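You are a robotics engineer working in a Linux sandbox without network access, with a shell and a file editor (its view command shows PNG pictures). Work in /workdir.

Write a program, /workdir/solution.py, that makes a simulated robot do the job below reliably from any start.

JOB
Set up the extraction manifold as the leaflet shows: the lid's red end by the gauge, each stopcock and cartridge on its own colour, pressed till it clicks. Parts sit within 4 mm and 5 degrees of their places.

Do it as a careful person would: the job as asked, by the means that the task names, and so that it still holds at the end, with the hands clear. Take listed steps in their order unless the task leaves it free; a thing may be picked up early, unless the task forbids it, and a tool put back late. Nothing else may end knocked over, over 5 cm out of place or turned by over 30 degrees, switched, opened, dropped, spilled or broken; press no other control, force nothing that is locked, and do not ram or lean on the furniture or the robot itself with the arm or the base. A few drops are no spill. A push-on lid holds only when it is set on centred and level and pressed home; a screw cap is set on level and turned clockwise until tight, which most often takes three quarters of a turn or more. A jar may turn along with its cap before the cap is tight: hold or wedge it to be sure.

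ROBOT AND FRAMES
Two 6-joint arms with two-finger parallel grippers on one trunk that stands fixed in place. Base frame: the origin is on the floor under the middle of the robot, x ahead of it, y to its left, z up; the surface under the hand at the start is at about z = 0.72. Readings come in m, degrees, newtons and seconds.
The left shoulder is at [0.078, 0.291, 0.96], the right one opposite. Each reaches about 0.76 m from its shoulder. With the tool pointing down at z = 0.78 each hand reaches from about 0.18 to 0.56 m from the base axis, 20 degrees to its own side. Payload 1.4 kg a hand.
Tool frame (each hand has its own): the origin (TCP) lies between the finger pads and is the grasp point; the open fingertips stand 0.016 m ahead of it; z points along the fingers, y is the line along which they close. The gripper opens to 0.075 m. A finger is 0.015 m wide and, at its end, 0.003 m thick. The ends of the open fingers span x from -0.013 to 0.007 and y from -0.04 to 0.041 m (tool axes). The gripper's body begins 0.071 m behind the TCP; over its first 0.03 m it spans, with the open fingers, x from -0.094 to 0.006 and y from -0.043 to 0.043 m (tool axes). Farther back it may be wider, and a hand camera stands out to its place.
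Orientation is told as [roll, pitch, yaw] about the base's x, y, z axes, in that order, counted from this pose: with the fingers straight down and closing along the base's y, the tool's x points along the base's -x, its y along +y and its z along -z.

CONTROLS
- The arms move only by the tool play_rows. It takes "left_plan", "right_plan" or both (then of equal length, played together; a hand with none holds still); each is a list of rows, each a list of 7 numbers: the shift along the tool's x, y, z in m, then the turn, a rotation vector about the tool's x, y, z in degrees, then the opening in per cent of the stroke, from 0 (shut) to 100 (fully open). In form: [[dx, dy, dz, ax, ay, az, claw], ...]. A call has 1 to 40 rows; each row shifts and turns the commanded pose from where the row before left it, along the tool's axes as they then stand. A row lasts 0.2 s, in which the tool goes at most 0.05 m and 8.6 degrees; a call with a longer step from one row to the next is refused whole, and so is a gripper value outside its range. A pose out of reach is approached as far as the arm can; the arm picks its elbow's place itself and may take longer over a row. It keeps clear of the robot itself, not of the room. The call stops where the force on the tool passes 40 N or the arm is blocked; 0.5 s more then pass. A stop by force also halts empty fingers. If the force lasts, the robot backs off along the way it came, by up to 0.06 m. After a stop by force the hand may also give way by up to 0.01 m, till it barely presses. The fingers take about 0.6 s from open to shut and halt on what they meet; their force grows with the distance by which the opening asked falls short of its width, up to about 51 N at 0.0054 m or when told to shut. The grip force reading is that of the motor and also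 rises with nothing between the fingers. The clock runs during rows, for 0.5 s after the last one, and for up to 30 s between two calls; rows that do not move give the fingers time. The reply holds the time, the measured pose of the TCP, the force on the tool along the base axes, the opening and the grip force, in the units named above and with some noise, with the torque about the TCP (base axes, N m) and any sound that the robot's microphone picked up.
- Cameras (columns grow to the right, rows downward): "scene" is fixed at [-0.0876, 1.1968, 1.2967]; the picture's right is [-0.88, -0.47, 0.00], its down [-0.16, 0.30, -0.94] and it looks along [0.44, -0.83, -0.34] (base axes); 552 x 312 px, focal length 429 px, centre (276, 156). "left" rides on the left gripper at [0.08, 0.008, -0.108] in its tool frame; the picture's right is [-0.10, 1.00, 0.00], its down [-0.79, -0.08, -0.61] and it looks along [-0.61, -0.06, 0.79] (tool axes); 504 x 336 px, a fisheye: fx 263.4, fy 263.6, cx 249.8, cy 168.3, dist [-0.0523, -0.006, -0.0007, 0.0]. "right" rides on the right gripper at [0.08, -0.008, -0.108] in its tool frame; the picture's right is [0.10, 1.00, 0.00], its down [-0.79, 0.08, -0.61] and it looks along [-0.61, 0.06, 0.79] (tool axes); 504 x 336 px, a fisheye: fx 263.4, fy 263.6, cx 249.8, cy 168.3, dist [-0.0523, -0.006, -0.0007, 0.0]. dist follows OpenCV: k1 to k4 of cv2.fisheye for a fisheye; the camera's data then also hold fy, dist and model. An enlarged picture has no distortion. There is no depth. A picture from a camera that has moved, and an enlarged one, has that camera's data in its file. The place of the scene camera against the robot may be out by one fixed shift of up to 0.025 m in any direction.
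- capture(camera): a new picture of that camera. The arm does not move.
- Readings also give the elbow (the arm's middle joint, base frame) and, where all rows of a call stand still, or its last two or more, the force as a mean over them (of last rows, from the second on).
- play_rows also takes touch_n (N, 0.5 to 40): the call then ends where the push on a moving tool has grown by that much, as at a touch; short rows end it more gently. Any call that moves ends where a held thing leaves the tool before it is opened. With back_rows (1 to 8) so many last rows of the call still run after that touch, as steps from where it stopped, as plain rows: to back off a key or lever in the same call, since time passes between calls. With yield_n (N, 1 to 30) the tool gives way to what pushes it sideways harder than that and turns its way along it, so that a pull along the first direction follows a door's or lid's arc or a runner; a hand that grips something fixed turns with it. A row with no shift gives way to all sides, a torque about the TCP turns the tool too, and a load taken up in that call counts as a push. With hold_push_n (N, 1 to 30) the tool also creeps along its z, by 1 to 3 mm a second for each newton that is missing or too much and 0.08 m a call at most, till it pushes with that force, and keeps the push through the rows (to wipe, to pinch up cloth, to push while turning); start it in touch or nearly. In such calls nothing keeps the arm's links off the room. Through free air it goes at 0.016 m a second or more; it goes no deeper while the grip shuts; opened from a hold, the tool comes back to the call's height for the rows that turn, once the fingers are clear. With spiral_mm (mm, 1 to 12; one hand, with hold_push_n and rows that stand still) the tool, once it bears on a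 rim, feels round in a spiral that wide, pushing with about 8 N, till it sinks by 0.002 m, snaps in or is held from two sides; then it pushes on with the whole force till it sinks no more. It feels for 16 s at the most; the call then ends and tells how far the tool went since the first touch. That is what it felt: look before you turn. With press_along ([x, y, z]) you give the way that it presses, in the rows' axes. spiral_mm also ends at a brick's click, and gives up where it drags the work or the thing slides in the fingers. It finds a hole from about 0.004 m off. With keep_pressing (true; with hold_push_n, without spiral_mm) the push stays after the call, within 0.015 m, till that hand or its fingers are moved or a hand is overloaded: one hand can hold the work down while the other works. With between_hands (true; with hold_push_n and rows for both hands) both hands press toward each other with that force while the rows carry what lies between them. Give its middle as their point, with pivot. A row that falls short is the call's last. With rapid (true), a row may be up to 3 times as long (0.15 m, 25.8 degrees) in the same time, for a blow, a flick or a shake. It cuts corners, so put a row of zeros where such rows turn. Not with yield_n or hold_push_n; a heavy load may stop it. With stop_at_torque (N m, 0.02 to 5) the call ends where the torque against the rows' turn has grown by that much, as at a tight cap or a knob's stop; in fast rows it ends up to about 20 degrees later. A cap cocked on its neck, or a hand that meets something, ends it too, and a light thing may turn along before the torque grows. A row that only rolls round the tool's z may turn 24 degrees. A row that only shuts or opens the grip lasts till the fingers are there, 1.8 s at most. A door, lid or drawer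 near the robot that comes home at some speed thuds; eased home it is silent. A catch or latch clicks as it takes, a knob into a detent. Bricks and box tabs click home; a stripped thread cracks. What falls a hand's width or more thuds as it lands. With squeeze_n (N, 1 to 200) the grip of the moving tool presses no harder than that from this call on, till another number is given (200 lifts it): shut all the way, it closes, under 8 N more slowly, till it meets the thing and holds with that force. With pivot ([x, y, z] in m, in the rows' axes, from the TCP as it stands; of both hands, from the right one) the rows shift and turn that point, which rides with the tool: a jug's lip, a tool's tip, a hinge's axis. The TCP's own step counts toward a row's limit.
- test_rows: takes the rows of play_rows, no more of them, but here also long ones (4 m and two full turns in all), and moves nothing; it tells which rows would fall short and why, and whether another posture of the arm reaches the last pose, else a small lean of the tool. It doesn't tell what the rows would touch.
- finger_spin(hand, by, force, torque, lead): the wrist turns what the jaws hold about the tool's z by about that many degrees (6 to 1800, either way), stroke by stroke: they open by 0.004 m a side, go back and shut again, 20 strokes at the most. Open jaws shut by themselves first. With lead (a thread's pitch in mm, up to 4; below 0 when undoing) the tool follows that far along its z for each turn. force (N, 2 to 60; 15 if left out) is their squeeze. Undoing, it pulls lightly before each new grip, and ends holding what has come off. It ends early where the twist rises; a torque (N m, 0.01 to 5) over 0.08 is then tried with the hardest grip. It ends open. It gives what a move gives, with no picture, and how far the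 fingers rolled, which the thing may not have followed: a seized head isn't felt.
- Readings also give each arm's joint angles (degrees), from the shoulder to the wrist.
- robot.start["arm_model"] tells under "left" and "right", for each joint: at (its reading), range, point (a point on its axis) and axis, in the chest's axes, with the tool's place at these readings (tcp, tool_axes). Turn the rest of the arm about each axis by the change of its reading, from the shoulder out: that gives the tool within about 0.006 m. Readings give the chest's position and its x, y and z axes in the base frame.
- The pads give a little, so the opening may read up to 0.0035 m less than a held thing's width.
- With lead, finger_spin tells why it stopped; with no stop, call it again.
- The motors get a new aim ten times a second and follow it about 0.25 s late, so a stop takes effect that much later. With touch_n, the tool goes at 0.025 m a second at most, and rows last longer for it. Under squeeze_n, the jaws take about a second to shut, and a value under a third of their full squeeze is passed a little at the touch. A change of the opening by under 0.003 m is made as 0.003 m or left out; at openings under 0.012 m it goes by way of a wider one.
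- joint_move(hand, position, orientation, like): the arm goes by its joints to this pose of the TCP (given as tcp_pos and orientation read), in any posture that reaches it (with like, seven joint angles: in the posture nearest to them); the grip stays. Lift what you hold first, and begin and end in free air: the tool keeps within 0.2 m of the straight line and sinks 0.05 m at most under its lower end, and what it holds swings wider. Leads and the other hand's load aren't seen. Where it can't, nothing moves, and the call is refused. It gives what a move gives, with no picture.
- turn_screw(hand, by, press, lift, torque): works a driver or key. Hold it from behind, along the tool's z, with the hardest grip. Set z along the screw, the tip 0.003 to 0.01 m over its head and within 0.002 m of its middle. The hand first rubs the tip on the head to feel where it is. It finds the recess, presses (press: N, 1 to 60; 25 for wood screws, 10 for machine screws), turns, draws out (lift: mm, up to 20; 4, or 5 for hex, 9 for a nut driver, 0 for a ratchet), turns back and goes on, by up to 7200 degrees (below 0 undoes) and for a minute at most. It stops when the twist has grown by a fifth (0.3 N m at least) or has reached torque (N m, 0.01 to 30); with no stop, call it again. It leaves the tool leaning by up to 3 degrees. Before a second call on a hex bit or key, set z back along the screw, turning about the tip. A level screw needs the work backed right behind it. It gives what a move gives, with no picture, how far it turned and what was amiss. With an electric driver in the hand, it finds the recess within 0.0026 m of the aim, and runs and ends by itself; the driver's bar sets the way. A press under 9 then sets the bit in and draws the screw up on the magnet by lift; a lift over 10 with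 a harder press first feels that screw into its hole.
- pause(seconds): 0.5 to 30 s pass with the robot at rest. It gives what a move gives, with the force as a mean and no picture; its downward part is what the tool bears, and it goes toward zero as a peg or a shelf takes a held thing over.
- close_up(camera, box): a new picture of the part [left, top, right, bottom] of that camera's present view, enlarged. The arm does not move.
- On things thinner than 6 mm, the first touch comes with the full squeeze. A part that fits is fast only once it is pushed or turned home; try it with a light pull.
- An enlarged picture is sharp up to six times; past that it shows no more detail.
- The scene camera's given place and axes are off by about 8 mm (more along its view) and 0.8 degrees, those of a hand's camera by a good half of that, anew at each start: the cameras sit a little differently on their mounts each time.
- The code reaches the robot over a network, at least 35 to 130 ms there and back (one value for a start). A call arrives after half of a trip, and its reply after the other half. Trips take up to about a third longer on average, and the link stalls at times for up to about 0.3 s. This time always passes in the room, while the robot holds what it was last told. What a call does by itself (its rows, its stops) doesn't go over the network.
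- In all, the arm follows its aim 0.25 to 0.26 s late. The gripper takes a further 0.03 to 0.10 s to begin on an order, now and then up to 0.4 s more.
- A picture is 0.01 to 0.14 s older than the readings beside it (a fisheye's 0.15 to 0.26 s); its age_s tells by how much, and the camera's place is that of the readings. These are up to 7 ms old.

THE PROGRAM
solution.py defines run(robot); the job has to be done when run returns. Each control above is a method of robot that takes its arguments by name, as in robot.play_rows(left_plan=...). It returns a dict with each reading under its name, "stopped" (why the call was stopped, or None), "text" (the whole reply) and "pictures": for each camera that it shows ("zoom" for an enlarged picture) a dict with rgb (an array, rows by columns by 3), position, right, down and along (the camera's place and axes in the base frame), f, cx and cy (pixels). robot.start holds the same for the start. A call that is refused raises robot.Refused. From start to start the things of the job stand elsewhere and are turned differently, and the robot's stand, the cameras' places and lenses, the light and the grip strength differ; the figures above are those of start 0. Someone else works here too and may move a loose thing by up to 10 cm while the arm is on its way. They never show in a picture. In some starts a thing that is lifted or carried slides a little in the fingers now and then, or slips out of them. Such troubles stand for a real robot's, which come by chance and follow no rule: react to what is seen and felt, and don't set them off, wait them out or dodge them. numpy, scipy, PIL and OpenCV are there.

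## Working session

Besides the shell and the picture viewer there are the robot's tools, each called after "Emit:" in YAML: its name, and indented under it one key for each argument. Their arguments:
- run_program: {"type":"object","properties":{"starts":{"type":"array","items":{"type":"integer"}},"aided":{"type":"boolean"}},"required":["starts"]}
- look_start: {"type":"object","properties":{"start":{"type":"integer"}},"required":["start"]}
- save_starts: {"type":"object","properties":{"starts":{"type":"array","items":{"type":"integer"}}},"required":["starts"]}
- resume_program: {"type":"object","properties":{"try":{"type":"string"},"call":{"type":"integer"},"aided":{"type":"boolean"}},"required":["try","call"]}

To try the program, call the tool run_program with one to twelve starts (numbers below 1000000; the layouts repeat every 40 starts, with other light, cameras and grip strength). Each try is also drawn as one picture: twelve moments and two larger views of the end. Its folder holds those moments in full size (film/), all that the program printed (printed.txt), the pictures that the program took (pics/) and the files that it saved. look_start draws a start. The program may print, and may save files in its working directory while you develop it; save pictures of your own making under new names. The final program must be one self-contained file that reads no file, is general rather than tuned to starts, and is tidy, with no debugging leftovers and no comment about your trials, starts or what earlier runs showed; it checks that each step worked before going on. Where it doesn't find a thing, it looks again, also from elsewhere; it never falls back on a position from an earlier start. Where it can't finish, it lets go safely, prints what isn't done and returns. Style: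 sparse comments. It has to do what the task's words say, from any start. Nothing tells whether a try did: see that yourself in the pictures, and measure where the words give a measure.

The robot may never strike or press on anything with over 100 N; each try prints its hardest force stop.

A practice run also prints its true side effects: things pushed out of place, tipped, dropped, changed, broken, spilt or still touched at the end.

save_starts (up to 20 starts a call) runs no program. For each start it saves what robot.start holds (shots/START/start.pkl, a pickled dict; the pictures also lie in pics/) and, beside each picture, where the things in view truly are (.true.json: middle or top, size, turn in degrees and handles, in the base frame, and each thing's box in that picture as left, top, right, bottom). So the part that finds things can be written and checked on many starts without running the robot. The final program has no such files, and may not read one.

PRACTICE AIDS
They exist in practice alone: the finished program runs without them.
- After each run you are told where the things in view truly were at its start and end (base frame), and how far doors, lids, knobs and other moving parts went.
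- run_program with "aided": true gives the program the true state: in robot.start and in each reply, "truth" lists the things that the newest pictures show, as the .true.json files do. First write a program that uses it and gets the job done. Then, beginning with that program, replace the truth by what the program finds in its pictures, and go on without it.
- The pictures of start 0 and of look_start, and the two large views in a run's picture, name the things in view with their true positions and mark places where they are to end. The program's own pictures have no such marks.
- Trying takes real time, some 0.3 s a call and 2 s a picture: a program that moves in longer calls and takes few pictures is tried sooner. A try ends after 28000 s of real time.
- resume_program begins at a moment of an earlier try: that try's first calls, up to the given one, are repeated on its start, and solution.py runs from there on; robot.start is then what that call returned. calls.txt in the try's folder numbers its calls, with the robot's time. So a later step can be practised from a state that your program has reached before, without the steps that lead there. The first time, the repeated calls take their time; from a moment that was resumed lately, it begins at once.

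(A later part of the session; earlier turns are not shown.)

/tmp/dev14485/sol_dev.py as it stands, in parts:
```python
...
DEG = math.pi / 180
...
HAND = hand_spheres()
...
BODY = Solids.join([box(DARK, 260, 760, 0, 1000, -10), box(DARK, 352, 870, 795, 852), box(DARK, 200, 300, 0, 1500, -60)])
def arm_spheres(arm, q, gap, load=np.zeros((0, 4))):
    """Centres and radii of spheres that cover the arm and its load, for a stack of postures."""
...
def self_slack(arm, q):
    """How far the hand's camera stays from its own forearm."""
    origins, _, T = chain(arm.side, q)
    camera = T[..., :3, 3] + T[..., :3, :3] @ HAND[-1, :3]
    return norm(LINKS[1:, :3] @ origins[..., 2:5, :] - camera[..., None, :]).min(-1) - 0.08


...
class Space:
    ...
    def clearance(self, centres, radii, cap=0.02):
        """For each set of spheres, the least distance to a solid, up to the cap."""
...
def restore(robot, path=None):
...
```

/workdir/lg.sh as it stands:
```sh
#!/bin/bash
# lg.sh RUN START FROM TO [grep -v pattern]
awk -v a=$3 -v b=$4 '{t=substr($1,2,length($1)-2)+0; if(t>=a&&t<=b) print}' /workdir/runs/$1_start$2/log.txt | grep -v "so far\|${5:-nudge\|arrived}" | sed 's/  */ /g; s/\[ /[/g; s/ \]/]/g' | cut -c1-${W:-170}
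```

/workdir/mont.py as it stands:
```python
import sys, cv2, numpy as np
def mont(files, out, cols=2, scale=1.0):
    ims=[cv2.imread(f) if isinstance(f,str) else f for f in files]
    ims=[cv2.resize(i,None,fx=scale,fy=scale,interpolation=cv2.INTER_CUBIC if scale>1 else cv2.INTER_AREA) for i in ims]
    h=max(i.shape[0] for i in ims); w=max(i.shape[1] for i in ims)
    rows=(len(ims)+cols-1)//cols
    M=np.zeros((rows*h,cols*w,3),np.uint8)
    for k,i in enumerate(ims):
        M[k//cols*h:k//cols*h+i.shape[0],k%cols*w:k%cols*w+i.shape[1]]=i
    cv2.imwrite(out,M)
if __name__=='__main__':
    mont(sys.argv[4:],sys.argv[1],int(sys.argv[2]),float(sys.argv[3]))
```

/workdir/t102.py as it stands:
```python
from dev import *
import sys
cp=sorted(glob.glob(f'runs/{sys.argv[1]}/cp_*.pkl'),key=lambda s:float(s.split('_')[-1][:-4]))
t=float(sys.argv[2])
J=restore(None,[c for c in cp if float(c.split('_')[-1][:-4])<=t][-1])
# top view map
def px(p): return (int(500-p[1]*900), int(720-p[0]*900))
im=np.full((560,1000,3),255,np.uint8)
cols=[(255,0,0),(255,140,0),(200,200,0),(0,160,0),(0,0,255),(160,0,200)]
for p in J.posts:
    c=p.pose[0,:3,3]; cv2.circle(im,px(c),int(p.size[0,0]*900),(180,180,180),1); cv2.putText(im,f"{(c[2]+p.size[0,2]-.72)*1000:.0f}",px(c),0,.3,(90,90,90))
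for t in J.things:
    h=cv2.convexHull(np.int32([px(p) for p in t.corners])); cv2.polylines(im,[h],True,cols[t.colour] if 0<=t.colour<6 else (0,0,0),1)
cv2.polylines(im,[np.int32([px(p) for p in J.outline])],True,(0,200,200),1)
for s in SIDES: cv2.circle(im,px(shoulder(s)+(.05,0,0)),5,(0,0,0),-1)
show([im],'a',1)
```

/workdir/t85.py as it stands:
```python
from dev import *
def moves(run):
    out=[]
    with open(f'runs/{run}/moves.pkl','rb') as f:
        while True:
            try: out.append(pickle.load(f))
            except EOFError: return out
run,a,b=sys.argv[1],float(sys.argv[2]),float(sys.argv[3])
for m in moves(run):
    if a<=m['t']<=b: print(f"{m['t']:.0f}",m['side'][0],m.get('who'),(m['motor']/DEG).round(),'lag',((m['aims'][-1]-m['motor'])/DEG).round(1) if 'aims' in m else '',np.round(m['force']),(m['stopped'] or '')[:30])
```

```bash
cd /workdir; cat src/20_arm.py; sed -n 150,257p src/40_fit.py
```

```text
# ------------------------------------------------------------------ the arms

SAG = np.array([0, 0.05, 0.07, 0.2, 0.3, 0]) * DEG
LASH = np.array([0.12, 0.05, 0.03, 0.07, 0.1, 0.16]) * DEG
LOADED_LASH = np.array([0, 0.04, 0.0, 0.13, 0.08, 0.07]) * DEG
DRAG = np.array([0.3, 0.3, 0.4, 0.55, 0.72, 0.52]) * DEG
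DRAG_PER_NM = np.array([0, 0.11, 0.11, 0.45, 0.3, 0]) * DEG
# How far a nudge of each joint tends to go wrong: going on, and turning back.
SCATTER = np.array([[0.06, 0.2, 0.2, 0.06, 0.06, 0.07], [0.2, 0.35, 0.35, 0.14, 0.14, 0.15]]) * DEG
NUDGES = [list(joints) for count in range(1, 6) for joints in combinations((0, 2, 3, 4, 5), count)]
STROKE = 0.075
LEAN = turned(np.eye(4), (0, -1.1 * DEG, 0), np.array([0.28, 0, TABLE]))


def read_pose(reply, side):
    roll, pitch, yaw = np.array(reply[side + "_orientation"]) * DEG
    return pose(turn(2, yaw) @ turn(1, pitch) @ turn(0, roll) @ DOWN, reply[side + "_tcp_pos"])


class Arm:
    """One soft arm. Callers deal in true poses; offsets, sag and friction are made up for here."""

    def __init__(self, robot, side):
        self.robot, self.side = robot, side
        self.offset, self.base, self.bias = np.zeros(6), LEAN, np.zeros(3)
        self.claw, self.way = 100.0, np.zeros(6)
        self.held, self.grasp, self.width, self.weight, self.clicked = None, np.eye(4), 0.0, 0.0, False
        # Lag of each joint behind its command: (drag + drag per N m * load) * way + bias.
        self.lag = np.stack([DRAG, DRAG_PER_NM, np.zeros(6)], 1)
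        self.lag_cov = np.array([np.diag([0.25 * DEG, 0.3 * k + 1e-6, 0.3 * DEG]) ** 2 for k in DRAG_PER_NM])
        self.read(robot.start)
        self.other, self.adrift = None, True
        self.aim, self.aim_pose = self.motor, read_pose(robot.start, side)
        picture = robot.start["pictures"][side]
        self.mount = inv(read_pose(robot.start, side)) @ picture_pose(picture)
        self.lens, self.cast = Lens(picture), np.ones(3, np.float32)

    # -- where it is

    def read(self, reply):
        self.reply, side = reply, self.side
        q = np.array(reply[side + "_joint angles"])[[0, 1, 3, 4, 5, 6]] * DEG
        J = jacobian(side, q)[:3]
        miss = np.array(reply[side + "_tcp_pos"]) - fk(side, q)[:3, 3]
        self.motor = q + J.T @ np.linalg.solve(J @ J.T + 0.05 * np.eye(3), miss)
        self.gap = reply[side + "_finger_gap"]
        sounds = re.findall("snap|click|pop", reply["text"])
        self.clicked = sounds[-1] != "pop" if sounds else self.clicked
        self.correct(0)

    def correct(self, shift):
        """Takes note that hereabouts the tool is off by this much."""
        self.base, self.bias = shifted(self.base, shift), self.bias + shift
        if self.held:
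            self.held.pose = self.tool @ inv(self.grasp)

    def anchor(self):
        """At the start and after a stop the command isn't known exactly, so it is set anew."""
        q = self.motor if self.motor[2] > 20 * DEG else ik(self.side, fk(self.side, self.motor))[0]
        self.aim = q + self.lead(q, 0 * self.way)
        self.aim_pose = fk(self.side, self.aim)
        R = self.aim_pose[:3, :3] @ DOWN
        angles = np.arctan2((R[2, 1], -R[2, 0], R[1, 0]), (R[2, 2], norm(R[:2, 0]), R[0, 0])) / DEG
        with suppress(self.robot.Refused):
            self.read(self.robot.joint_move(hand=self.side, position=self.aim_pose[:3, 3].tolist(), orientation=angles.tolist(),
                                            like=np.insert(q / DEG, 2, 0).tolist()))
            self.adrift = bool(self.reply["stopped"])
        note("anchored", self.side, not self.adrift, (self.aim - self.motor) / DEG)

    def wind(self, q, way):
        """How far the links stand from the motors."""
        torque = gravity_torque(self.side, q)
        return self.offset + SAG * torque + LOADED_LASH * np.tanh(torque / 0.05) - LASH * way

    @property
    def q(self):
        return self.motor + self.wind(self.motor, self.way)

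    @property
    def tool(self):
        return self.fk(self.q)

    def fk(self, q):
        return self.base @ fk(self.side, q)

    def ik(self, T):
        return ik(self.side, inv(self.base) @ T)

    def jacobian(self, q, point):
        return np.kron(np.eye(2), self.base[:3, :3]) @ jacobian(self.side, q, point)

    # -- what it holds

    def hold(self, thing, place):
        self.held, thing.pose, self.grasp = thing, place, inv(place) @ self.tool

    @property
    def tip(self):
        """The held thing's lower end in the tool frame."""
        return inv(self.grasp)[:3, 3]

    @property
    def emptied(self):
        return self.claw == 0 and self.gap < max(self.width - 0.005, 0.0012)

    def tool_for(self, station, height):
        return shifted(station.pose, height * EZ) @ self.grasp

    def set_gap(self, gap):
        self.claw = float(np.clip(100 * gap / STROKE, 0, 100))

    def grip(self, gap, rows):
        self.set_gap(gap)
        self.send([self.aim] * rows)

    # -- friction

    def _lag_terms(self, q, way):
        load = abs(gravity_torque(self.side, q))
        return np.stack([way, way * load, np.ones_like(load)], -1)

    def lead(self, q, way):
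        """How far the command must lie beyond the motors to move them this way."""
        borne = self.weight * self.jacobian(q, self.tip)[..., 2, :] / STIFFNESS if self.weight else 0
        return (self._lag_terms(q, way) * self.lag).sum(-1) + borne

    def command(self, q, way):
        return q - self.wind(q, way) + self.lead(q, way)

    @property
    def stray(self):
        """How the present lag differs from the expected one."""
        return self.aim - self.motor - self.lead(self.motor, self.way)

    def learn(self, before):
        moved = (self.motor - before) * self.way > 0.3 * DEG
        terms, miss = self._lag_terms(self.motor, self.way), self.stray
        for j in np.flatnonzero(moved & (abs(miss) < 1.2 * DEG) & (not self.weight)):
            self.lag_cov[j][2, 2] += (0.03 * DEG) ** 2
            spread = self.lag_cov[j] @ terms[j]
            gain = spread / (terms[j] @ spread + (0.2 * DEG) ** 2)
            self.lag[j] += gain * miss[j]
            self.lag_cov[j] -= np.outer(gain, spread)

    def aims_for(self, path):
        """Commands that make the links follow these joint angles; joints that needn't move are eased."""
        path, ways = np.array(path), []
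        here, way = self.q, self.way.copy()
        for k, q in enumerate(path):
            soon = path[min(k + 2, len(path) - 1)] - here
            way = np.where(abs(soon) > 0.1 * DEG, np.sign(soon), way)
            here = np.where((q - here) * way > 0, q, here)
            ways.append(way)
        still = (abs(path - self.q) <= 0.1 * DEG).all(0)
        slack = self.motor + self.lead(self.motor, 0 * way)
        eased = slack + np.clip((self.aim - slack) / 2, -DRAG, DRAG)
        self.way = way
        return np.where(still, eased, self.command(path, np.array(ways)))

    # -- moving

    def rows(self, aims):
        """Rows of play_rows that lead through these commanded joint angles."""
        rows, ahead = [], [np.clip(aim, LOW + [0, 0, 18 * DEG, 0, 0, 0], HIGH) for aim in aims]
        while ahead:
            T = fk(self.side, ahead[0])
            step = inv(self.aim_pose) @ T
            shift, spin = step[:3, 3], rotvec(step[:3, :3]) / DEG
            if norm(shift) > 0.049 or norm(spin) > 8.5:
                ahead.insert(0, (self.aim + ahead[0]) / 2)
            else:
                rows.append([*shift.tolist(), *spin.tolist(), self.claw])
                self.aim, self.aim_pose = ahead.pop(0), T
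        return rows

    def send(self, aims):
        note_aims(self, aims)
        if abs(np.diff([self.aim, *aims], axis=0)).max() > 30 * DEG:
            raise Failed("a pose is out of the arm's reach")
        return play({self: self.rows(aims)})

    def follow(self, path, free=True):
        before = self.motor
        stopped = self.send(self.aims_for([*path] + [path[-1]] * (2 if free else 1)))
        if free and not stopped:
            self.learn(before)
        return stopped

    def joint_path(self, goal, start, pace):
        T = fk(self.side, np.linspace(start, goal, 9))
        steps = inv(T[:-1]) @ T[1:]
        need = max(norm(steps[:, :3, 3]).max() / 0.04, max(norm(rotvec(s[:3, :3])) for s in steps) / (7 * DEG))
        return list(np.linspace(start, goal, int(8 * need / pace) + 2)[1:])

    def glide(self, goal, step=0.01, free=True):
        """Moves the tool along a straight line."""
        start = self.tool
        twist = twist_of(goal @ inv(start), start[:3, 3])
        count = int(max(norm(twist[:3]) / step, norm(twist[3:]) / (4 * DEG))) + 1
        poses = motion(np.linspace(0, 1, count + 1)[1:, None] * twist, start[:3, 3]) @ start
        return self.follow(self.ik(poses)[0], free)

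    def rise(self, height, step=0.008, free=False):
        return self.glide(shifted(self.tool, height * EZ), step, free)

    def swung(self, q, point, height):
        """The posture in which the shoulder alone has brought a point of the tool to this height."""
        q = q.copy()
        for _ in range(3):
            q[1] += (height - apply(self.fk(q), point)[2]) / self.jacobian(q, point)[2, 1]
        return q

    def above(self, goal, point, height):
        return self.swung(self.ik(goal)[0], point, apply(goal, point)[2] + height)

    def dip(self, point, height):
        """Moves the shoulder alone, so that the tool keeps to a known arc however the joint sticks."""
        count = int(abs(apply(self.tool, point)[2] - height) / 0.005) + 1
        return self.follow(np.linspace(self.q, self.swung(self.q, point, height), count + 1)[1:], False)

    def settle(self, point, height):
        for _ in range(2):
            if abs(apply(self.tool, point)[2] - height) > 0.0012:
                self.nudge(self.swung(self.q, point, height) - self.q)

    def take_aim(self, goal, point, within, turn_within, tries=5):
        """Nudges as few joints as will do, till a dip would bring a point of the tool to its place in the goal.

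        Returns how far the point has been moved."""
        start = apply(self.tool, point)
        scale = np.r_[within, within, 0.006, np.ones(3) * turn_within]
        for tried in range(tries + 1):
            q = self.swung(self.q, point, apply(goal, point)[2])
            T, J = self.fk(q), self.jacobian(q, point)
            miss = twist_of(goal @ inv(T), apply(T, point)) / scale
            effect = (J - np.outer(J[:, 1] * (1, 1, 0, 1, 1, 1), J[2] / J[2, 1])) / scale[:, None]
            least, change = miss @ miss, np.zeros(6)
            if norm((miss * scale)[:3]) > 0.04 or norm((miss * scale)[3:]) > 25 * DEG:
                raise Failed("the hand is far from its aim")
            if tried == tries or norm(miss[:2]) < 1 and norm(miss[3:]) < 1.5:
                break
            for joints in NUDGES:
                step = np.zeros(6)
                step[joints] = np.linalg.lstsq(effect[:, joints], miss, rcond=None)[0]
                scatter = np.where(step * self.way > 0, *SCATTER) * (step != 0) * norm(effect.T)
                cost = norm(effect @ step - miss) ** 2 + scatter @ scatter * (0.3 if tried < 2 else 1)
                if cost < least and abs(step).max() < 12 * DEG:
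                    least, change = cost, step
            if not change.any():
                break
            note_nudge(self, miss * scale, change)
            self.nudge(change)
        note("aimed", tried, 1000 * (miss * scale)[:2], (miss * scale)[3:] / DEG)
        return norm(apply(self.tool, point) - start)

    def nudge(self, change):
        way = np.where(change == 0, self.way, np.sign(change))
        spare = np.where(way == self.way, np.clip(self.stray * way, -0.1 * DEG, 0.5 * DEG), 0) * way
        aim = np.where(change == 0, self.aim, self.command(self.q + change, way) + spare)
        self.way = way
        self.send([aim] * 2)

    def press(self, goal, push, at, rows=3, keen=1):
        """Makes for a pose, with a push at a point of the tool that grows over the rows; if keen, against the joints' friction."""
        q = self.ik(goal)[0]
        self.way = np.where(abs(q - self.q) > 0.1 * DEG, np.sign(q - self.q), self.way)
        aim = self.command(q, keen * self.way) + push @ self.jacobian(q, at)[:3] / STIFFNESS
        return self.send([*np.linspace(self.aim, aim, rows + 1)[1:], aim])

    def urge(self, way, length, most):
        """Steps the fingertips along this way, pushing as hard as that takes up to the most; returns how far they got."""
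        start, gone, push, risen = self.tool, 0.0, 0.0, 0.0
        for _ in range(22):
            if gone < length and push <= most:
                self.press(shifted(start, (gone + 0.005) * way - risen * EZ), push * (way - 0.25 * EZ), PADS, 2)
                moved = apply(self.tool, PADS) - apply(start, PADS)
                note("urged", push, 1000 * moved @ way, 1000 * moved[2])
                push = max(push + max(1.5, most / 9) * (1 if moved @ way < gone + 0.002 else -1), 0)
                gone, risen = moved @ way, np.clip(risen + 0.7 * moved[2], -0.004, 0.008)
        return gone


def play(plans):
    """Plays the rows of one or both arms; tells why they were stopped, if they were."""
    one, elbow = next(iter(plans)), min(min(arm.motor[2], arm.aim[2]) for arm in plans)
    # Near full stretch an arm takes seconds to come to rest.
    length = max(len(rows) for rows in plans.values()) + int(np.interp(elbow / DEG, (33, 48), (11, 0)))
    for first in range(0, length, 40):
        count = min(40, length - first)
        reply = one.robot.play_rows(**{arm.side + "_plan": (rows[first:] + [[0] * 6 + [arm.claw]] * count)[:count]
                                       for arm, rows in plans.items()})
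        for arm in one, one.other:
            arm.read(reply)
            arm.adrift |= bool(reply["stopped"]) or f"{arm.side} hand out of reach" in reply["text"]
        note_reply(reply, plans)
        for arm in one, one.other:
            if arm.adrift and (reply["stopped"] or first + count == length):
                arm.anchor()
        for arm in plans:
            if arm.held and arm.emptied:
                raise Failed(f"the {arm.held.kind} left the fingers")
        if reply["stopped"]:
            return reply["stopped"]
    return None
    for count, shrink, blur in (600, 1.2, 0.002), (240, 0.35, 0.0012), (120, 0.12, 0.0007):
        trials = np.tile(leaders, (count // 6, 1)) + shrink * DRAWS[:count]
        changes = motion(trials @ spread.T, group[0].centre)
        score = sum(o.agreement(changes, blur) for o in outlines) / (sum(map(len, outlines)) + 30) - 0.004 * norm(trials) ** 2
        leaders = trials[np.argsort(-score)[:6]]
    return changes[score.argmax()]


@dataclass
class Fit:
    thing: Thing
    change: np.ndarray
    scores: list
    views: list

    @property
    def count(self):
        return sum(map(len, self.scores))

    @property
    def quality(self):
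        return sum(s.sum() for s in self.scores) / (self.count + 5)


STEADY, FIXED, LOOSE = (spread_matrix(*spread) for spread in ((0.0003, 0.001), (1e-6, 1e-6), (0.003, 0.012)))


def fit_all(groups, priors, views, others, reach, changes=None):
    """Moves rigid groups of things, and the cameras, till the things' edges lie on those in the views.

    The priors, and the changes to begin from, are those of the groups and then those of the views."""
    n, centres = len(groups), [group[0].centre for group in groups] + [view.eye for view in views]
    changes = np.array(changes or [np.eye(4)] * len(centres))
    for near in reach, reach / 2.5, reach / 6:
        placed, begun, outlines = [[t.moved(c) for t in group] for group, c in zip(groups, changes)], inv(changes), []
        for k, i in product(range(n), range(n, len(centres))):
            rest = others + [t for group in placed if group is not placed[k] for t in group]
            outlines += [(k, i, o) for o in outlines_of(placed[k], views[i - n].moved(changes[i]), rest, 1.5 * near)]
        for blur in near * np.array([1, 0.8, 0.6, 0.45]):
            H, scores = np.zeros((6 * len(centres),) * 2), [[np.zeros(0) for _ in views] for _ in groups]
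            g = -np.concatenate([prior @ twist_of(*at) for prior, *at in zip(priors, changes, centres)])
            pivots, now = [apply(*at) for at in zip(changes, centres)], [v.moved(c) for v, c in zip(views, changes[n:])]
            for k, prior in enumerate(priors):
                H[6 * k:6 * k + 6, 6 * k:6 * k + 6] = prior
            for k, i, o in outlines:
                view, P = now[i - n], apply(changes[k] @ begun[k], o.points)
                pixels = view.project(P)
                miss, score = o.misses(pixels, max(blur * o.scale, 1.2 + 0.0001 * o.scale))
                scores[k][i - n] = np.r_[scores[k][i - n], o.scores(pixels)]
                move = np.einsum("ni,nij->nj", o.normal, view.lens.slope(view.local(P))) @ view.pose[:3, :3].T
                J = np.hstack([move, cross(P - pivots[k], move), -move, cross(pivots[i] - P, move)])
                weight = score / (0.6 + 0.0001 * o.scale) ** 2 / (1 + len(P) / 60)
                both = np.r_[6 * k:6 * k + 6, 6 * i:6 * i + 6]
                H[np.ix_(both, both)] += J.T @ (J * weight[:, None])
                g[both] += J.T @ (miss * weight)
            changes = np.array([motion(*step) for step in zip(np.linalg.solve(H, g).reshape(-1, 6), pivots)]) @ changes
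    return [Fit(group[0].moved(change), change, s, now) for group, change, s in zip(groups, changes, scores)]


def fit(group, prior, views, others, reach, start=np.eye(4)):
    """The last view is taken to be right, unless there are many."""
    plays = [STEADY] * (len(views) - 1) + [STEADY if len(views) > 3 else FIXED]
    return fit_all([group], [prior] + plays, views, others, reach, [start] + [np.eye(4)] * len(views))[0]


def best(fits):
    return max(fits, key=lambda found: found.quality, default=None)


def locate(group, prior, views, others):
    """The better of two fits: from where the things are thought to be, and from the likeliest place round there."""
    found = fit(group, prior, views, others, 0.003)
    if found.quality < 0.75:
        found = best([found, fit(group, prior, views, others, 0.002, likeliest(group, prior, views, others))])
    return found


def best_roll(stopcock, views, others):
    """The stopcock turned about its axis to where its handle shows, or at least isn't missed."""
    def pale_patches(view):
        """Rays to the barrel, and how much more they look white than coloured."""
        points = apply(stopcock.pose, BARREL)
        rays, pixels = unit(points - view.eye), view.project(points)
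        facing = -(rays * unit(apply(stopcock.pose, BARREL * (1, 1, 0)) - stopcock.at())).sum(1)
        seen = (facing > 0.45) & view.sees(pixels) & in_sight(points, view.eye, *view.other_arm)
        hsv = hsv_of(sample(view.balanced, pixels))
        return rays, seen * facing * (2 * likeness(PALE, hsv) - 1)

    def worth(place):
        guess, total = replace(stopcock, pose=place), -abs(spin_between(stopcock.pose, place))
        handle = guess.solids.paint == PALE
        for view, (rays, pale) in zip(views, patches):
            total += pale[guess.solids[handle].cast(view.eye, rays)[0] < norm(stopcock.centre - view.eye)].sum()
            for o in outlines_of([guess], view, others, 0.0012):
                total += (o.misses(o.pixels, 2 + 0.0006 * o.scale)[1] - 0.35)[handle[o.k]].sum()
        return total

    patches = [pale_patches(view) for view in views]
    places = stopcock.pose @ pose(turn(2, np.arange(-180, 180, 12) * DEG))
    return replace(stopcock, pose=max(places[places[:, 2, 1] < 0.3], key=worth))


def pinpoint(group, prior, views, others):
    """Like locate, with any turn of a stopcock about its axis."""
    found = locate(group, prior, views, others)
    if group[0].kind == "stopcock":
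        found = fit([best_roll(found.thing, views, others)], prior, views, others, 0.002)
    return found
```

```bash
cd /workdir; W=210 ./lg.sh 028 269 1028 1332 "nudge\|arrived\|watch\|anchored" | cut -c1-210 | head -90; python3 t85.py 028_start269 1124 1134
```

```text
[1028] CHECKPOINT blue stopcock call 706 cpu 125 wall 1762
[1028] == purple stopcock 0 5
[1028] leg right 7.086 tilt -90 [12.17 3.26 40.5] w0.013 to None [0.35 0.02 0.73]
[1028] travel right 14 [16.35 31.76 115.63 46.96 103.05 45.47]
[1037] fit118 spot purple stopcock q0.80 [1.22 1.77 -0.2] [13.22 -6.64 0.25]
[1037] fit119 rack stopcock rack q0.90 [0.64 -0.53 -0.73] [0.07 -0.14 -0.23]
[1039] fit120 spot purple stopcock q0.80 0.82/193 0.80/214 [0.28 -0.42 0.19] [0.23 -0.05 -0.]
[1039] fit121 rack stopcock rack q0.90 [-0. 0. -0.01] [-0.01 -0. 0.12]
[1042] aimed 2 [0.9 -0.11] [-0.2 -0.3 0.01]
[1044] aimed 1 [-0.07 0.26] [-0.02 -0.14 0.05]
[1047] shut 0.0113 [0.68 -0. 0.44] -0.2165
[1049] fit122 hold purple stopcock q0.75 [1.38 0.68 2.4] [1.6 -0.81 0.32]
[1049] seat 0.2359 None -30 0
[1049] travel left 8 [25. -22. 112. 75. 90. 0.]
[1052] travel right 20 [48.13 51.69 84.36 42.75 90.97 -11.54]
[1059] lowered [-0.1 1.7 1.11]
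[1062] leave 0 -0.05 -0.1 -0.3 -2
[1064] leg left 0.8575 tilt 55 [10.62 6.13 35.67] w0.013 to lid [0.35 0.15 0.85]
[1064] travel right 14 [0. -22. 112. 75. 90. 0.]
[1068] travel left 17 [63.33 68.08 56.67 76.62 117.69 -51.67]
[1072] fit123 spot purple stopcock q0.83 [-1.32 -2.62 -0.79] [-15.19 -26.51 0.91]
[1072] leg left 4.942 tilt 62 [12.35 -0. 41.9] w0.013 to lid [0.35 0.15 0.85]
[1072] travel left 3 [62.66 64.07 61.24 70.97 112.24 -53.34]
[1076] fit124 spot purple stopcock q0.83 0.83/190 0.84/190 [-0.03 1.54 -0.34] [0.15 -0.05 0.05]
[1080] aimed 3 [-0.46 0.35] [-0.12 -0.01 -0.21]
[1081] aimed 0 [-0.64 -1.09] [-0.88 -0.41 -0.31]
[1084] shut 0.0118 [-1.15 0. -3.27] -0.742
[1085] fit125 hold purple stopcock q0.86 [0.73 0.8 0.07] [-1.1 -1.63 -0.25]
[1085] seat 4.528 lid 0 0
[1085] travel left 25 [42.59 -16.13 153.93 -12.94 124.77 24.05]
[1092] travel right 14 [36.97 18.75 76.33 63.69 62.93 -41.6]
[1096] fit126 sight purple stopcock q0.68 0.84/71 0.63/137 [0.75 -0.15 -0.06] [0.24 0.38 3.51]
[1096] fit126 sight lid q0.68 0.66/434 0.73/334 [-1.78 -2.47 0.94] [0.27 -0.3 -0.13]
[1096] seat 4.898 lid 0 0
[1096] travel right 11 [25. -22. 112. 75. 90. 0.]
[1100] travel left 3 [41.94 -17.91 156.04 -15.59 121.49 20.75]
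[1102] travel right 14 [43.18 1.91 100.45 44.37 71.69 -59.9]
[1106] fit127 sight purple stopcock q0.75 0.81/73 0.74/124 [-0.34 0.22 0.01] [-0.4 -0.66 -20.7]
[1106] fit127 sight lid q0.72 0.70/432 0.76/377 [-0.63 -0.17 -0.2] [-0.2 0.02 0.12]
[1106] seat 1.359 lid 0 0
[1106] travel right 14 [25. -22. 112. 75. 90. 0.]
[1111] travel left 6 [49.83 -6.68 142.17 6.25 142.79 47.3]
[1113] travel right 17 [25.27 26.58 120.96 -6.76 29.89 90.12]
[1117] fit128 sight purple stopcock q0.76 0.81/78 0.76/120 [0.05 -0.24 -0.01] [0.04 0.12 2.13]
[1117] fit128 sight lid q0.71 0.72/370 0.70/421 [-0.28 -1.12 0.24] [0.29 0.05 -0.28]
[1124] aimed 5 [1. -0.87] [-1.75 -1.1 -0.11]
[1126] dipped [0.14 0.67 -2.69]
[1127] PECK stopcock lid 0 [-0.1 -0.6 -9.24]
[1128] SAYS left hand out of reach, approached as far as the arm can: row 3 (row 3: the arm would meet the robot's body; short by 0.004 m and 1.0 degrees)
[1128] press 8 12.86 [0.85 0.91 1.15] None
[1130] SAYS left hand out of reach, approached as far as the arm can: row 2 (row 2: the arm would meet the robot's body; short by 0.01 m and 2.0 degrees)
[1130] press 14 12.77 [0.84 1.06 1.07] None
[1131] SAYS left hand out of reach, approached as far as the arm can: row 2 (row 2: the arm would meet the robot's body; short by 0.025 m and 5.0 degrees)
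[1131] press 18 12.68 [0.83 0.92 1.28] None
[1133] SAYS left hand out of reach, approached as far as the arm can: row 3 (row 3: the arm would meet the robot's body; short by 0.021 m and 4.0 degrees)
[1133] press 23 12.67 [1.24 2.13 1.01] None
[1135] SAYS left hand out of reach, approached as far as the arm can: row 2 (row 2: the arm would meet the robot's body; short by 0.009 m and 2.0 degrees)
[1135] press 28 12.64 [1.42 2.18 1.19] None
[1135] TROUBLE the purple stopcock did not click [0.35 0.15 0.87]
[1137] seat 1.721 lid 0 0
[1137] travel left 3 [48.44 -8.25 144.63 1.63 140.54 42.34]
[1139] fit129 sight purple stopcock q0.75 0.80/82 0.74/118 [0.05 -0.03 -0.03] [-0.25 0.06 -0.32]
[1139] fit129 sight lid q0.71 0.72/348 0.70/429 [-2.07 -2.92 1.12] [-0.22 -0.06 0.32]
[1145] aimed 4 [0.2 0.06] [1.92 -0.73 1.35]
[1145] fit130 sight purple stopcock q0.76 0.80/84 0.76/125 [0.02 -0.04 -0.01] [0.01 -0.17 0.52]
[1145] fit130 sight lid q0.73 0.72/369 0.75/421 [-0.2 -0.4 -0.2] [0.12 -0.03 -0.06]
[1151] aimed 5 [-1.08 1.37] [1.49 -0.64 1.75]
[1152] dipped [1.21 -0.83 -0.62]
[1154] PECK stopcock lid 0 [-0.24 -0.07 -8.46]
[1155] press 8 12.44 [-0.9 -1.1 -0.32] None
[1156] SAYS left hand out of reach, approached as far as the arm can: row 1 (row 1: the arm would meet the robot's body; short by 0.011 m and 2.0 degrees)
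[1156] press 14 12.4 [0.87 0.88 1.41] None
[1158] SAYS left hand out of reach, approached as far as the arm can: row 2 (row 2: the arm would meet the robot's body; short by 0.026 m and 6.0 degrees)
[1158] press 18 12.41 [1.1 1.18 1.41] None
[1160] SAYS left hand out of reach, approached as far as the arm can: row 3 (row 3: the arm would meet the robot's body; short by 0.019 m and 4.0 degrees)
[1160] press 23 12.43 [0.82 1.42 1.26] None
[1161] SAYS left hand out of reach, approached as far as the arm can: row 2 (row 2: the arm would meet the robot's body; short by 0.011 m and 2.0 degrees)
[1161] press 28 12.41 [0.99 1.07 1.34] None
[1161] TROUBLE the purple stopcock did not click [0.35 0.15 0.87]
[1163] seat 10.39 None 60 0
[1163] travel right 15 [0. -22. 112. 75. 90. 0.]
[1168] travel left 25 [64.83 59.5 79.67 46.35 119.66 -50.68]
[1177] lowered [0.54 3.89 -0.45]
[1179] leave 0 -0.05 -0.1 -0.3 -2
[1181] leg left 3.967 tilt 62 [12.35 -0. 41.9] w0.013 to lid [0.35 0.15 0.85]
[1181] travel left 4 [62.45 63.45 62.4 70.5 112.37 -54.54]
[1183] fit131 spot purple stopcock q0.83 [3.36 4.97 -0.75] [-0.11 -0.1 0.16]
[1185] fit132 spot purple stopcock q0.84 0.86/192 0.85/189 [-0.3 -0.6 -0.18] [-0.35 -0.48 0.02]
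[1188] aimed 3 [0.41 -0.89] [0.14 -0.64 -0.02]
[1192] aimed 2 [-0.7 1.54] [0.91 -0.3 -0.09]
1126 l follow [ 50.  -4. 142.   5. 143.  42.] lag [-0.2  0.2 -0.4  0.3 -0.5 -0.1] [-2.  1.  1.] 
1127 l press [ 51.  -3. 143.   3. 143.  42.] lag [-0.4  1.2  2.2  1.5 -3.8 -0.6] [-2. -1. 10.] 
1128 l press [ 51.  -3. 144.   1. 143.  42.] lag [-1.1 -0.7  3.7  2.8 -5.8  1.2] [-1. -2.  9.] 
1130 l press [ 50.  -4. 144.   1. 142.  42.] lag [-0.8  0.9  4.7  6.8 -8.7  1. ] [ 2. -5.  6.] 
1131 l press [ 50.  -4. 144.   1. 142.  42.] lag [ -0.6   2.1   5.3   9.4 -10.4   0.9] [ 2. -5.  6.] 
1133 l press [ 50.  -4. 145.   1. 142.  42.] lag [  0.2   3.3   6.4  12.5 -13.    1. ] [ 2. -3.  5.] 
```

```bash
cd /workdir; W=170 ./lg.sh 028 36 1495 1640 "nudge\|arrived\|watch\|anchored\|travel" | head -50; python3 t102.py 028_start36 1500
```

```text
[1496] leave 0 -0.309 -0.1536 -0.3 -2
[1498] CHECKPOINT blue cartridge call 993 cpu 149 wall 2420
[1498] == purple cartridge 0 5
[1514] fit169 search purple cartridge q0.71 0.70/44 0.85/29 [44.44 -139.68 -29.14] [-64.42 -80.46 -97.01]
[1514] leg right 7.838 tilt 105 [10.06 7.72 45.22] w0.015 to None [0.32 0.05 0.73]
[1523] fit170 spot purple cartridge q0.81 [-0.79 -0.4 4.17] [-0.01 0.02 -0.23]
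[1523] fit171 rack cartridge rack q0.74 [0.74 0.29 -1.47] [-0.14 -0.11 0.38]
[1525] fit172 spot purple cartridge q0.80 0.84/272 0.78/244 [0.74 0.02 0.12] [-0.14 0.03 0.11]
[1525] fit173 rack cartridge rack q0.67 [0.1 -0.05 0.23] [0.05 -0.12 0.25]
[1529] aimed 3 [0.91 1.24] [0.07 -0.42 0.26]
[1532] aimed 2 [10.96 4.29] [0.96 -3.19 0.46]
[1534] TROUBLE the fingers landed on something [0.49 -0.14 0.73]
[1552] fit174 search cartridge rack q0.81 0.82/135 0.83/176 0.82/165 [-0.26 -1.82 -0.27] [-0.25 -0.32 -0.28]
[1552] leg right 7.942 tilt 105 [10.06 7.72 45.22] w0.015 to None [0.32 0.05 0.73]
[1558] fit175 spot purple cartridge q0.83 [-0.62 -0.48 4.16] [0.07 -0.01 -0.1]
[1558] fit176 rack cartridge rack q0.73 [0.18 1.59 0.52] [-0.09 0.37 0.1]
[1560] fit177 spot purple cartridge q0.79 0.86/271 0.73/236 [0.65 -0.4 0.1] [-0.13 0.03 0.]
[1560] fit178 rack cartridge rack q0.69 [0.06 -0.02 0.16] [0.05 0.03 -0.01]
[1564] aimed 3 [4.14 0.22] [-0.01 -0.62 0.04]
[1567] aimed 2 [14.79 4.04] [0.91 -3.56 0.1]
[1570] TROUBLE the fingers landed on something [0.49 -0.14 0.73]
[1585] fit179 search cartridge rack q0.81 0.77/162 0.85/164 0.83/176 [-0.36 -1.04 0.01] [0.01 -0.39 -0.1]
[1585] leg right 8.671 tilt 120 [9.84 7.55 42.77] w0.015 to None [0.32 0.05 0.73]
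[1592] fit180 spot purple cartridge q0.70 [-0.79 -0.9 4.02] [0.18 -0.04 0.03]
[1592] fit181 rack cartridge rack q0.73 [0.27 1.81 -0.55] [0.48 0.47 0.06]
[1594] fit182 spot purple cartridge q0.63 0.72/289 0.56/290 [-0.07 -0.12 -0.44] [-0.04 0.01 -0.02]
[1594] fit183 rack cartridge rack q0.71 [-0.09 1.48 -0.64] [0.44 -0.03 -0.11]
[1598] aimed 3 [2.37 0.14] [-0.02 -0.49 0.55]
[1602] aimed 2 [13.53 2.18] [0.19 -3.8 0.76]
[1604] TROUBLE the fingers landed on something [0.49 -0.14 0.73]
[1620] fit184 search cartridge rack q0.81 0.86/166 0.83/177 0.76/166 [0.81 -2.8 1.36] [-0.89 -0.43 0.05]
[1620] leg right 8.888 tilt 105 [10.06 7.72 45.22] w0.015 to None [0.32 0.05 0.73]
[1626] fit185 spot purple cartridge q0.80 [-1.3 -0.54 4.12] [0.07 -0.02 -0.]
[1626] fit186 rack cartridge rack q0.72 [-0.59 0.68 -0.08] [-0.1 0.48 0.14]
[1628] fit187 spot purple cartridge q0.79 0.85/268 0.74/237 [1.48 -0.21 0.39] [-0.26 0.05 -0.02]
[1628] fit188 rack cartridge rack q0.68 [0.06 0.31 -0.27] [0.05 -0.08 -0.07]
[1631] aimed 3 [3.03 1.14] [0.06 -0.65 0.12]
[1634] aimed 2 [13.51 4.3] [0.85 -3.43 0.15]
[1637] TROUBLE the fingers landed on something [0.49 -0.14 0.73]
```

```bash
cd /workdir; R=runs/028_start36; cp v/a.png v/map.png; python3 mont.py v/b.png 4 0.7 $R/f169_search0.jpg $R/f169_search1.jpg $R/f170_spot0.jpg $R/f172_spot1.jpg $R/f174_search0.jpg $R/f174_search1.jpg $R/f174_search2.jpg $R/f182_spot1.jpg; python3 t85.py 028_start36 1522 1537;  W=170 ./lg.sh 028 36 1735 1790 "nudge\|arrived\|watch\|anchored\|travel" | head -20
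```

```text
1523 r None [ 18.  63.  51.  68.  67. -57.] lag  [-10.  -2.   1.] 
1525 r follow [ 18.  65.  53.  65.  67. -56.] lag [ 0.4  1.2  1.7 -1.6  0.4  0.6] [ 3. -0.  4.] 
1527 r nudge [ 18.  65.  53.  65.  67. -56.] lag [ 0.5  1.2  1.7 -1.   0.4  0.5] [ 4. -1.  5.] 
1528 r nudge [ 18.  65.  53.  65.  67. -56.] lag [ 0.7  1.2  1.7 -1.   0.4  0.4] [8. 0. 5.] 
1529 r nudge [ 18.  65.  53.  65.  67. -56.] lag [ 0.7  1.2  1.7 -1.   0.3  0.4] [ 5. -1.  5.] 
1530 r follow [ 18.  66.  53.  64.  67. -56.] lag [ 0.2  3.1  1.9 -3.1  0.1  0.1] [-6. -3.  9.] 
1531 r nudge [ 18.  65.  53.  64.  67. -56.] lag [ 0.3  3.2  1.8 -3.2  0.1 -1.1] [ 4. -1. 10.] 
1532 r nudge [ 18.  65.  53.  64.  67. -56.] lag [ 0.4  3.2  1.8 -3.2  0.1 -1.5] [ 2. -1. 10.] 
1534 r follow [ 18.  66.  52.  65.  67. -56.] lag [ 0.2  5.1  1.1 -1.1  0.1 -0.6] [-2. -1. 12.] 
1536 r follow [ 17.  64.  50.  68.  67. -56.] lag [ 0.1 -1.2 -1.7  0.9  0.  -0.3] [-3. -0. -3.] 
[1750] fit204 search cartridge rack q0.80 0.84/176 0.86/165 0.73/165 [0.36 0.28 -0.21] [0.05 -0.35 -0.16]
[1750] leg right 9.981 tilt 90 [10.22 5.9 48.] w0.015 to None [0.32 0.05 0.73]
[1756] fit205 spot purple cartridge q0.78 [-0.52 -0.38 3.99] [0.09 -0.01 -0.07]
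[1756] fit206 rack cartridge rack q0.78 [0.66 -1.27 0.9] [-0.12 0.34 0.07]
[1758] fit207 spot purple cartridge q0.75 0.79/251 0.71/214 [0.8 0.16 0.12] [-0.11 0.02 0.09]
[1758] fit208 rack cartridge rack q0.75 [0.04 -0.06 -0.29] [-0.09 -0. 0.26]
[1762] aimed 3 [4.42 1.68] [0.5 -0.71 0.12]
[1766] aimed 2 [-3.48 -2.14] [0.03 -0.7 -0.27]
[1770] shut 0.0136 [2.16 0. -5.15] -0.3228
[1773] fit209 hold purple cartridge q0.79 [-0.79 -2.65 0.34] [-0.62 0.1 -0.26]
[1773] seat 0.2366 None 95.01 0
[1782] lowered [2.92 0.48 4.43]
[1784] leave 0 -0.05 -0.1 -0.3 -2
[1786] leg left 3.873 tilt 62 [9.14 5.28 31.4] w0.015 to purple stopcock [0.54 0.21 0.88]
```

View /workdir/v/b.png

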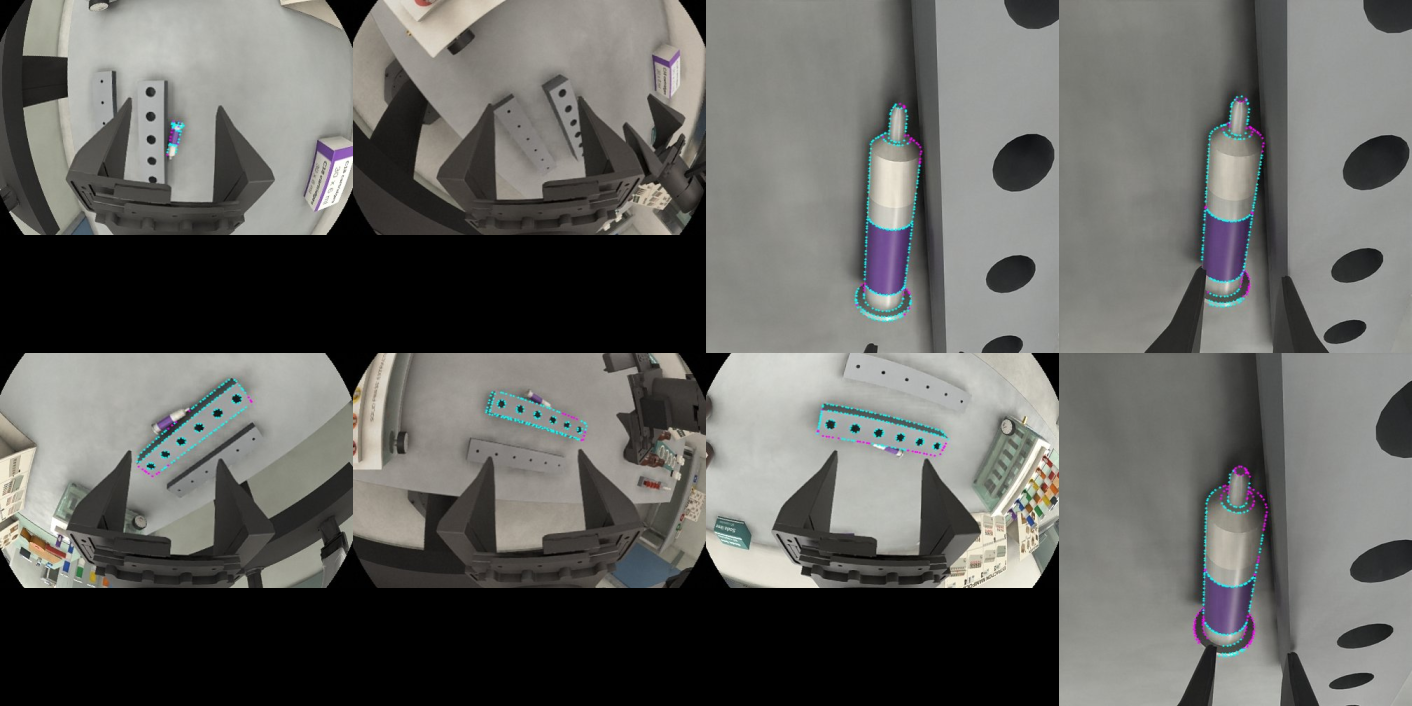

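```bash
cd /workdir; cat > t120.py <<'E'
from dev import *
cp=sorted(glob.glob('runs/028_start269/cp_*.pkl'),key=lambda s:float(s.split('_')[-1][:-4]))
J=restore(None,[c for c in cp if float(c.split('_')[-1][:-4])<=1040][-1])
arm=J.arms[0]
q0=np.array([50,-4,144,1,142,42.])
body=Space([BODY])
for lag in ([0]*6,[-0.4,1.2,2.2,1.5,-3.8,-.6],[-1.1,-.7,3.7,2.8,-5.8,1.2],[-.8,.9,4.7,6.8,-8.7,1],[-.6,2.1,5.3,9.4,-10.4,.9],[.2,3.3,6.4,12.5,-13,1]):
    q=(q0+lag)*DEG
    c,r=arm_spheres(arm,q[None],0.012)
    g=np.array([body.clearance(c[:,[k]],r[[k]],0.2)[0] for k in range(len(r))])
    o=np.argsort(g)[:3]
    print(lag,[(int(k-len(HAND)),round(1000*g[k]),np.round(c[0,k],3).tolist()) for k in o], 'self',round(1000*self_slack(arm,q)))
E
python3 t120.py; grep -h "would meet\|too near\|itself" runs/*/log.txt | sed 's/.*(row [0-9]*: //; s/; short.*//' | sort | uniq -c
```

```text
[0, 0, 0, 0, 0, 0] [(-1, 11, [0.208, 0.112, 0.881]), (1, 50, [0.186, 0.146, 1.073]), (0, 51, [0.217, 0.111, 1.016])] self 116
[-0.4, 1.2, 2.2, 1.5, -3.8, -0.6] [(-1, -11, [0.191, 0.126, 0.867]), (-2, 41, [0.205, 0.126, 0.9]), (1, 41, [0.185, 0.15, 1.061])] self 116
[-1.1, -0.7, 3.7, 2.8, -5.8, 1.2] [(-1, -14, [0.184, 0.13, 0.868]), (-2, 38, [0.198, 0.131, 0.9]), (1, 40, [0.182, 0.157, 1.062])] self 116
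[-0.8, 0.9, 4.7, 6.8, -8.7, 1] [(-1, -25, [0.164, 0.144, 0.859]), (-2, 23, [0.182, 0.142, 0.89]), (1, 34, [0.181, 0.157, 1.054])] self 116
[-0.6, 2.1, 5.3, 9.4, -10.4, 0.9] [(-1, -29, [0.151, 0.153, 0.855]), (-2, 17, [0.172, 0.15, 0.884]), (1, 30, [0.181, 0.156, 1.048])] self 115
[0.2, 3.3, 6.4, 12.5, -13, 1] [(-1, -32, [0.133, 0.165, 0.852]), (-2, 11, [0.156, 0.16, 0.878]), (1, 23, [0.178, 0.156, 1.041])] self 115
     12 the arm would meet the other arm
     49 the arm would meet the robot's body
```

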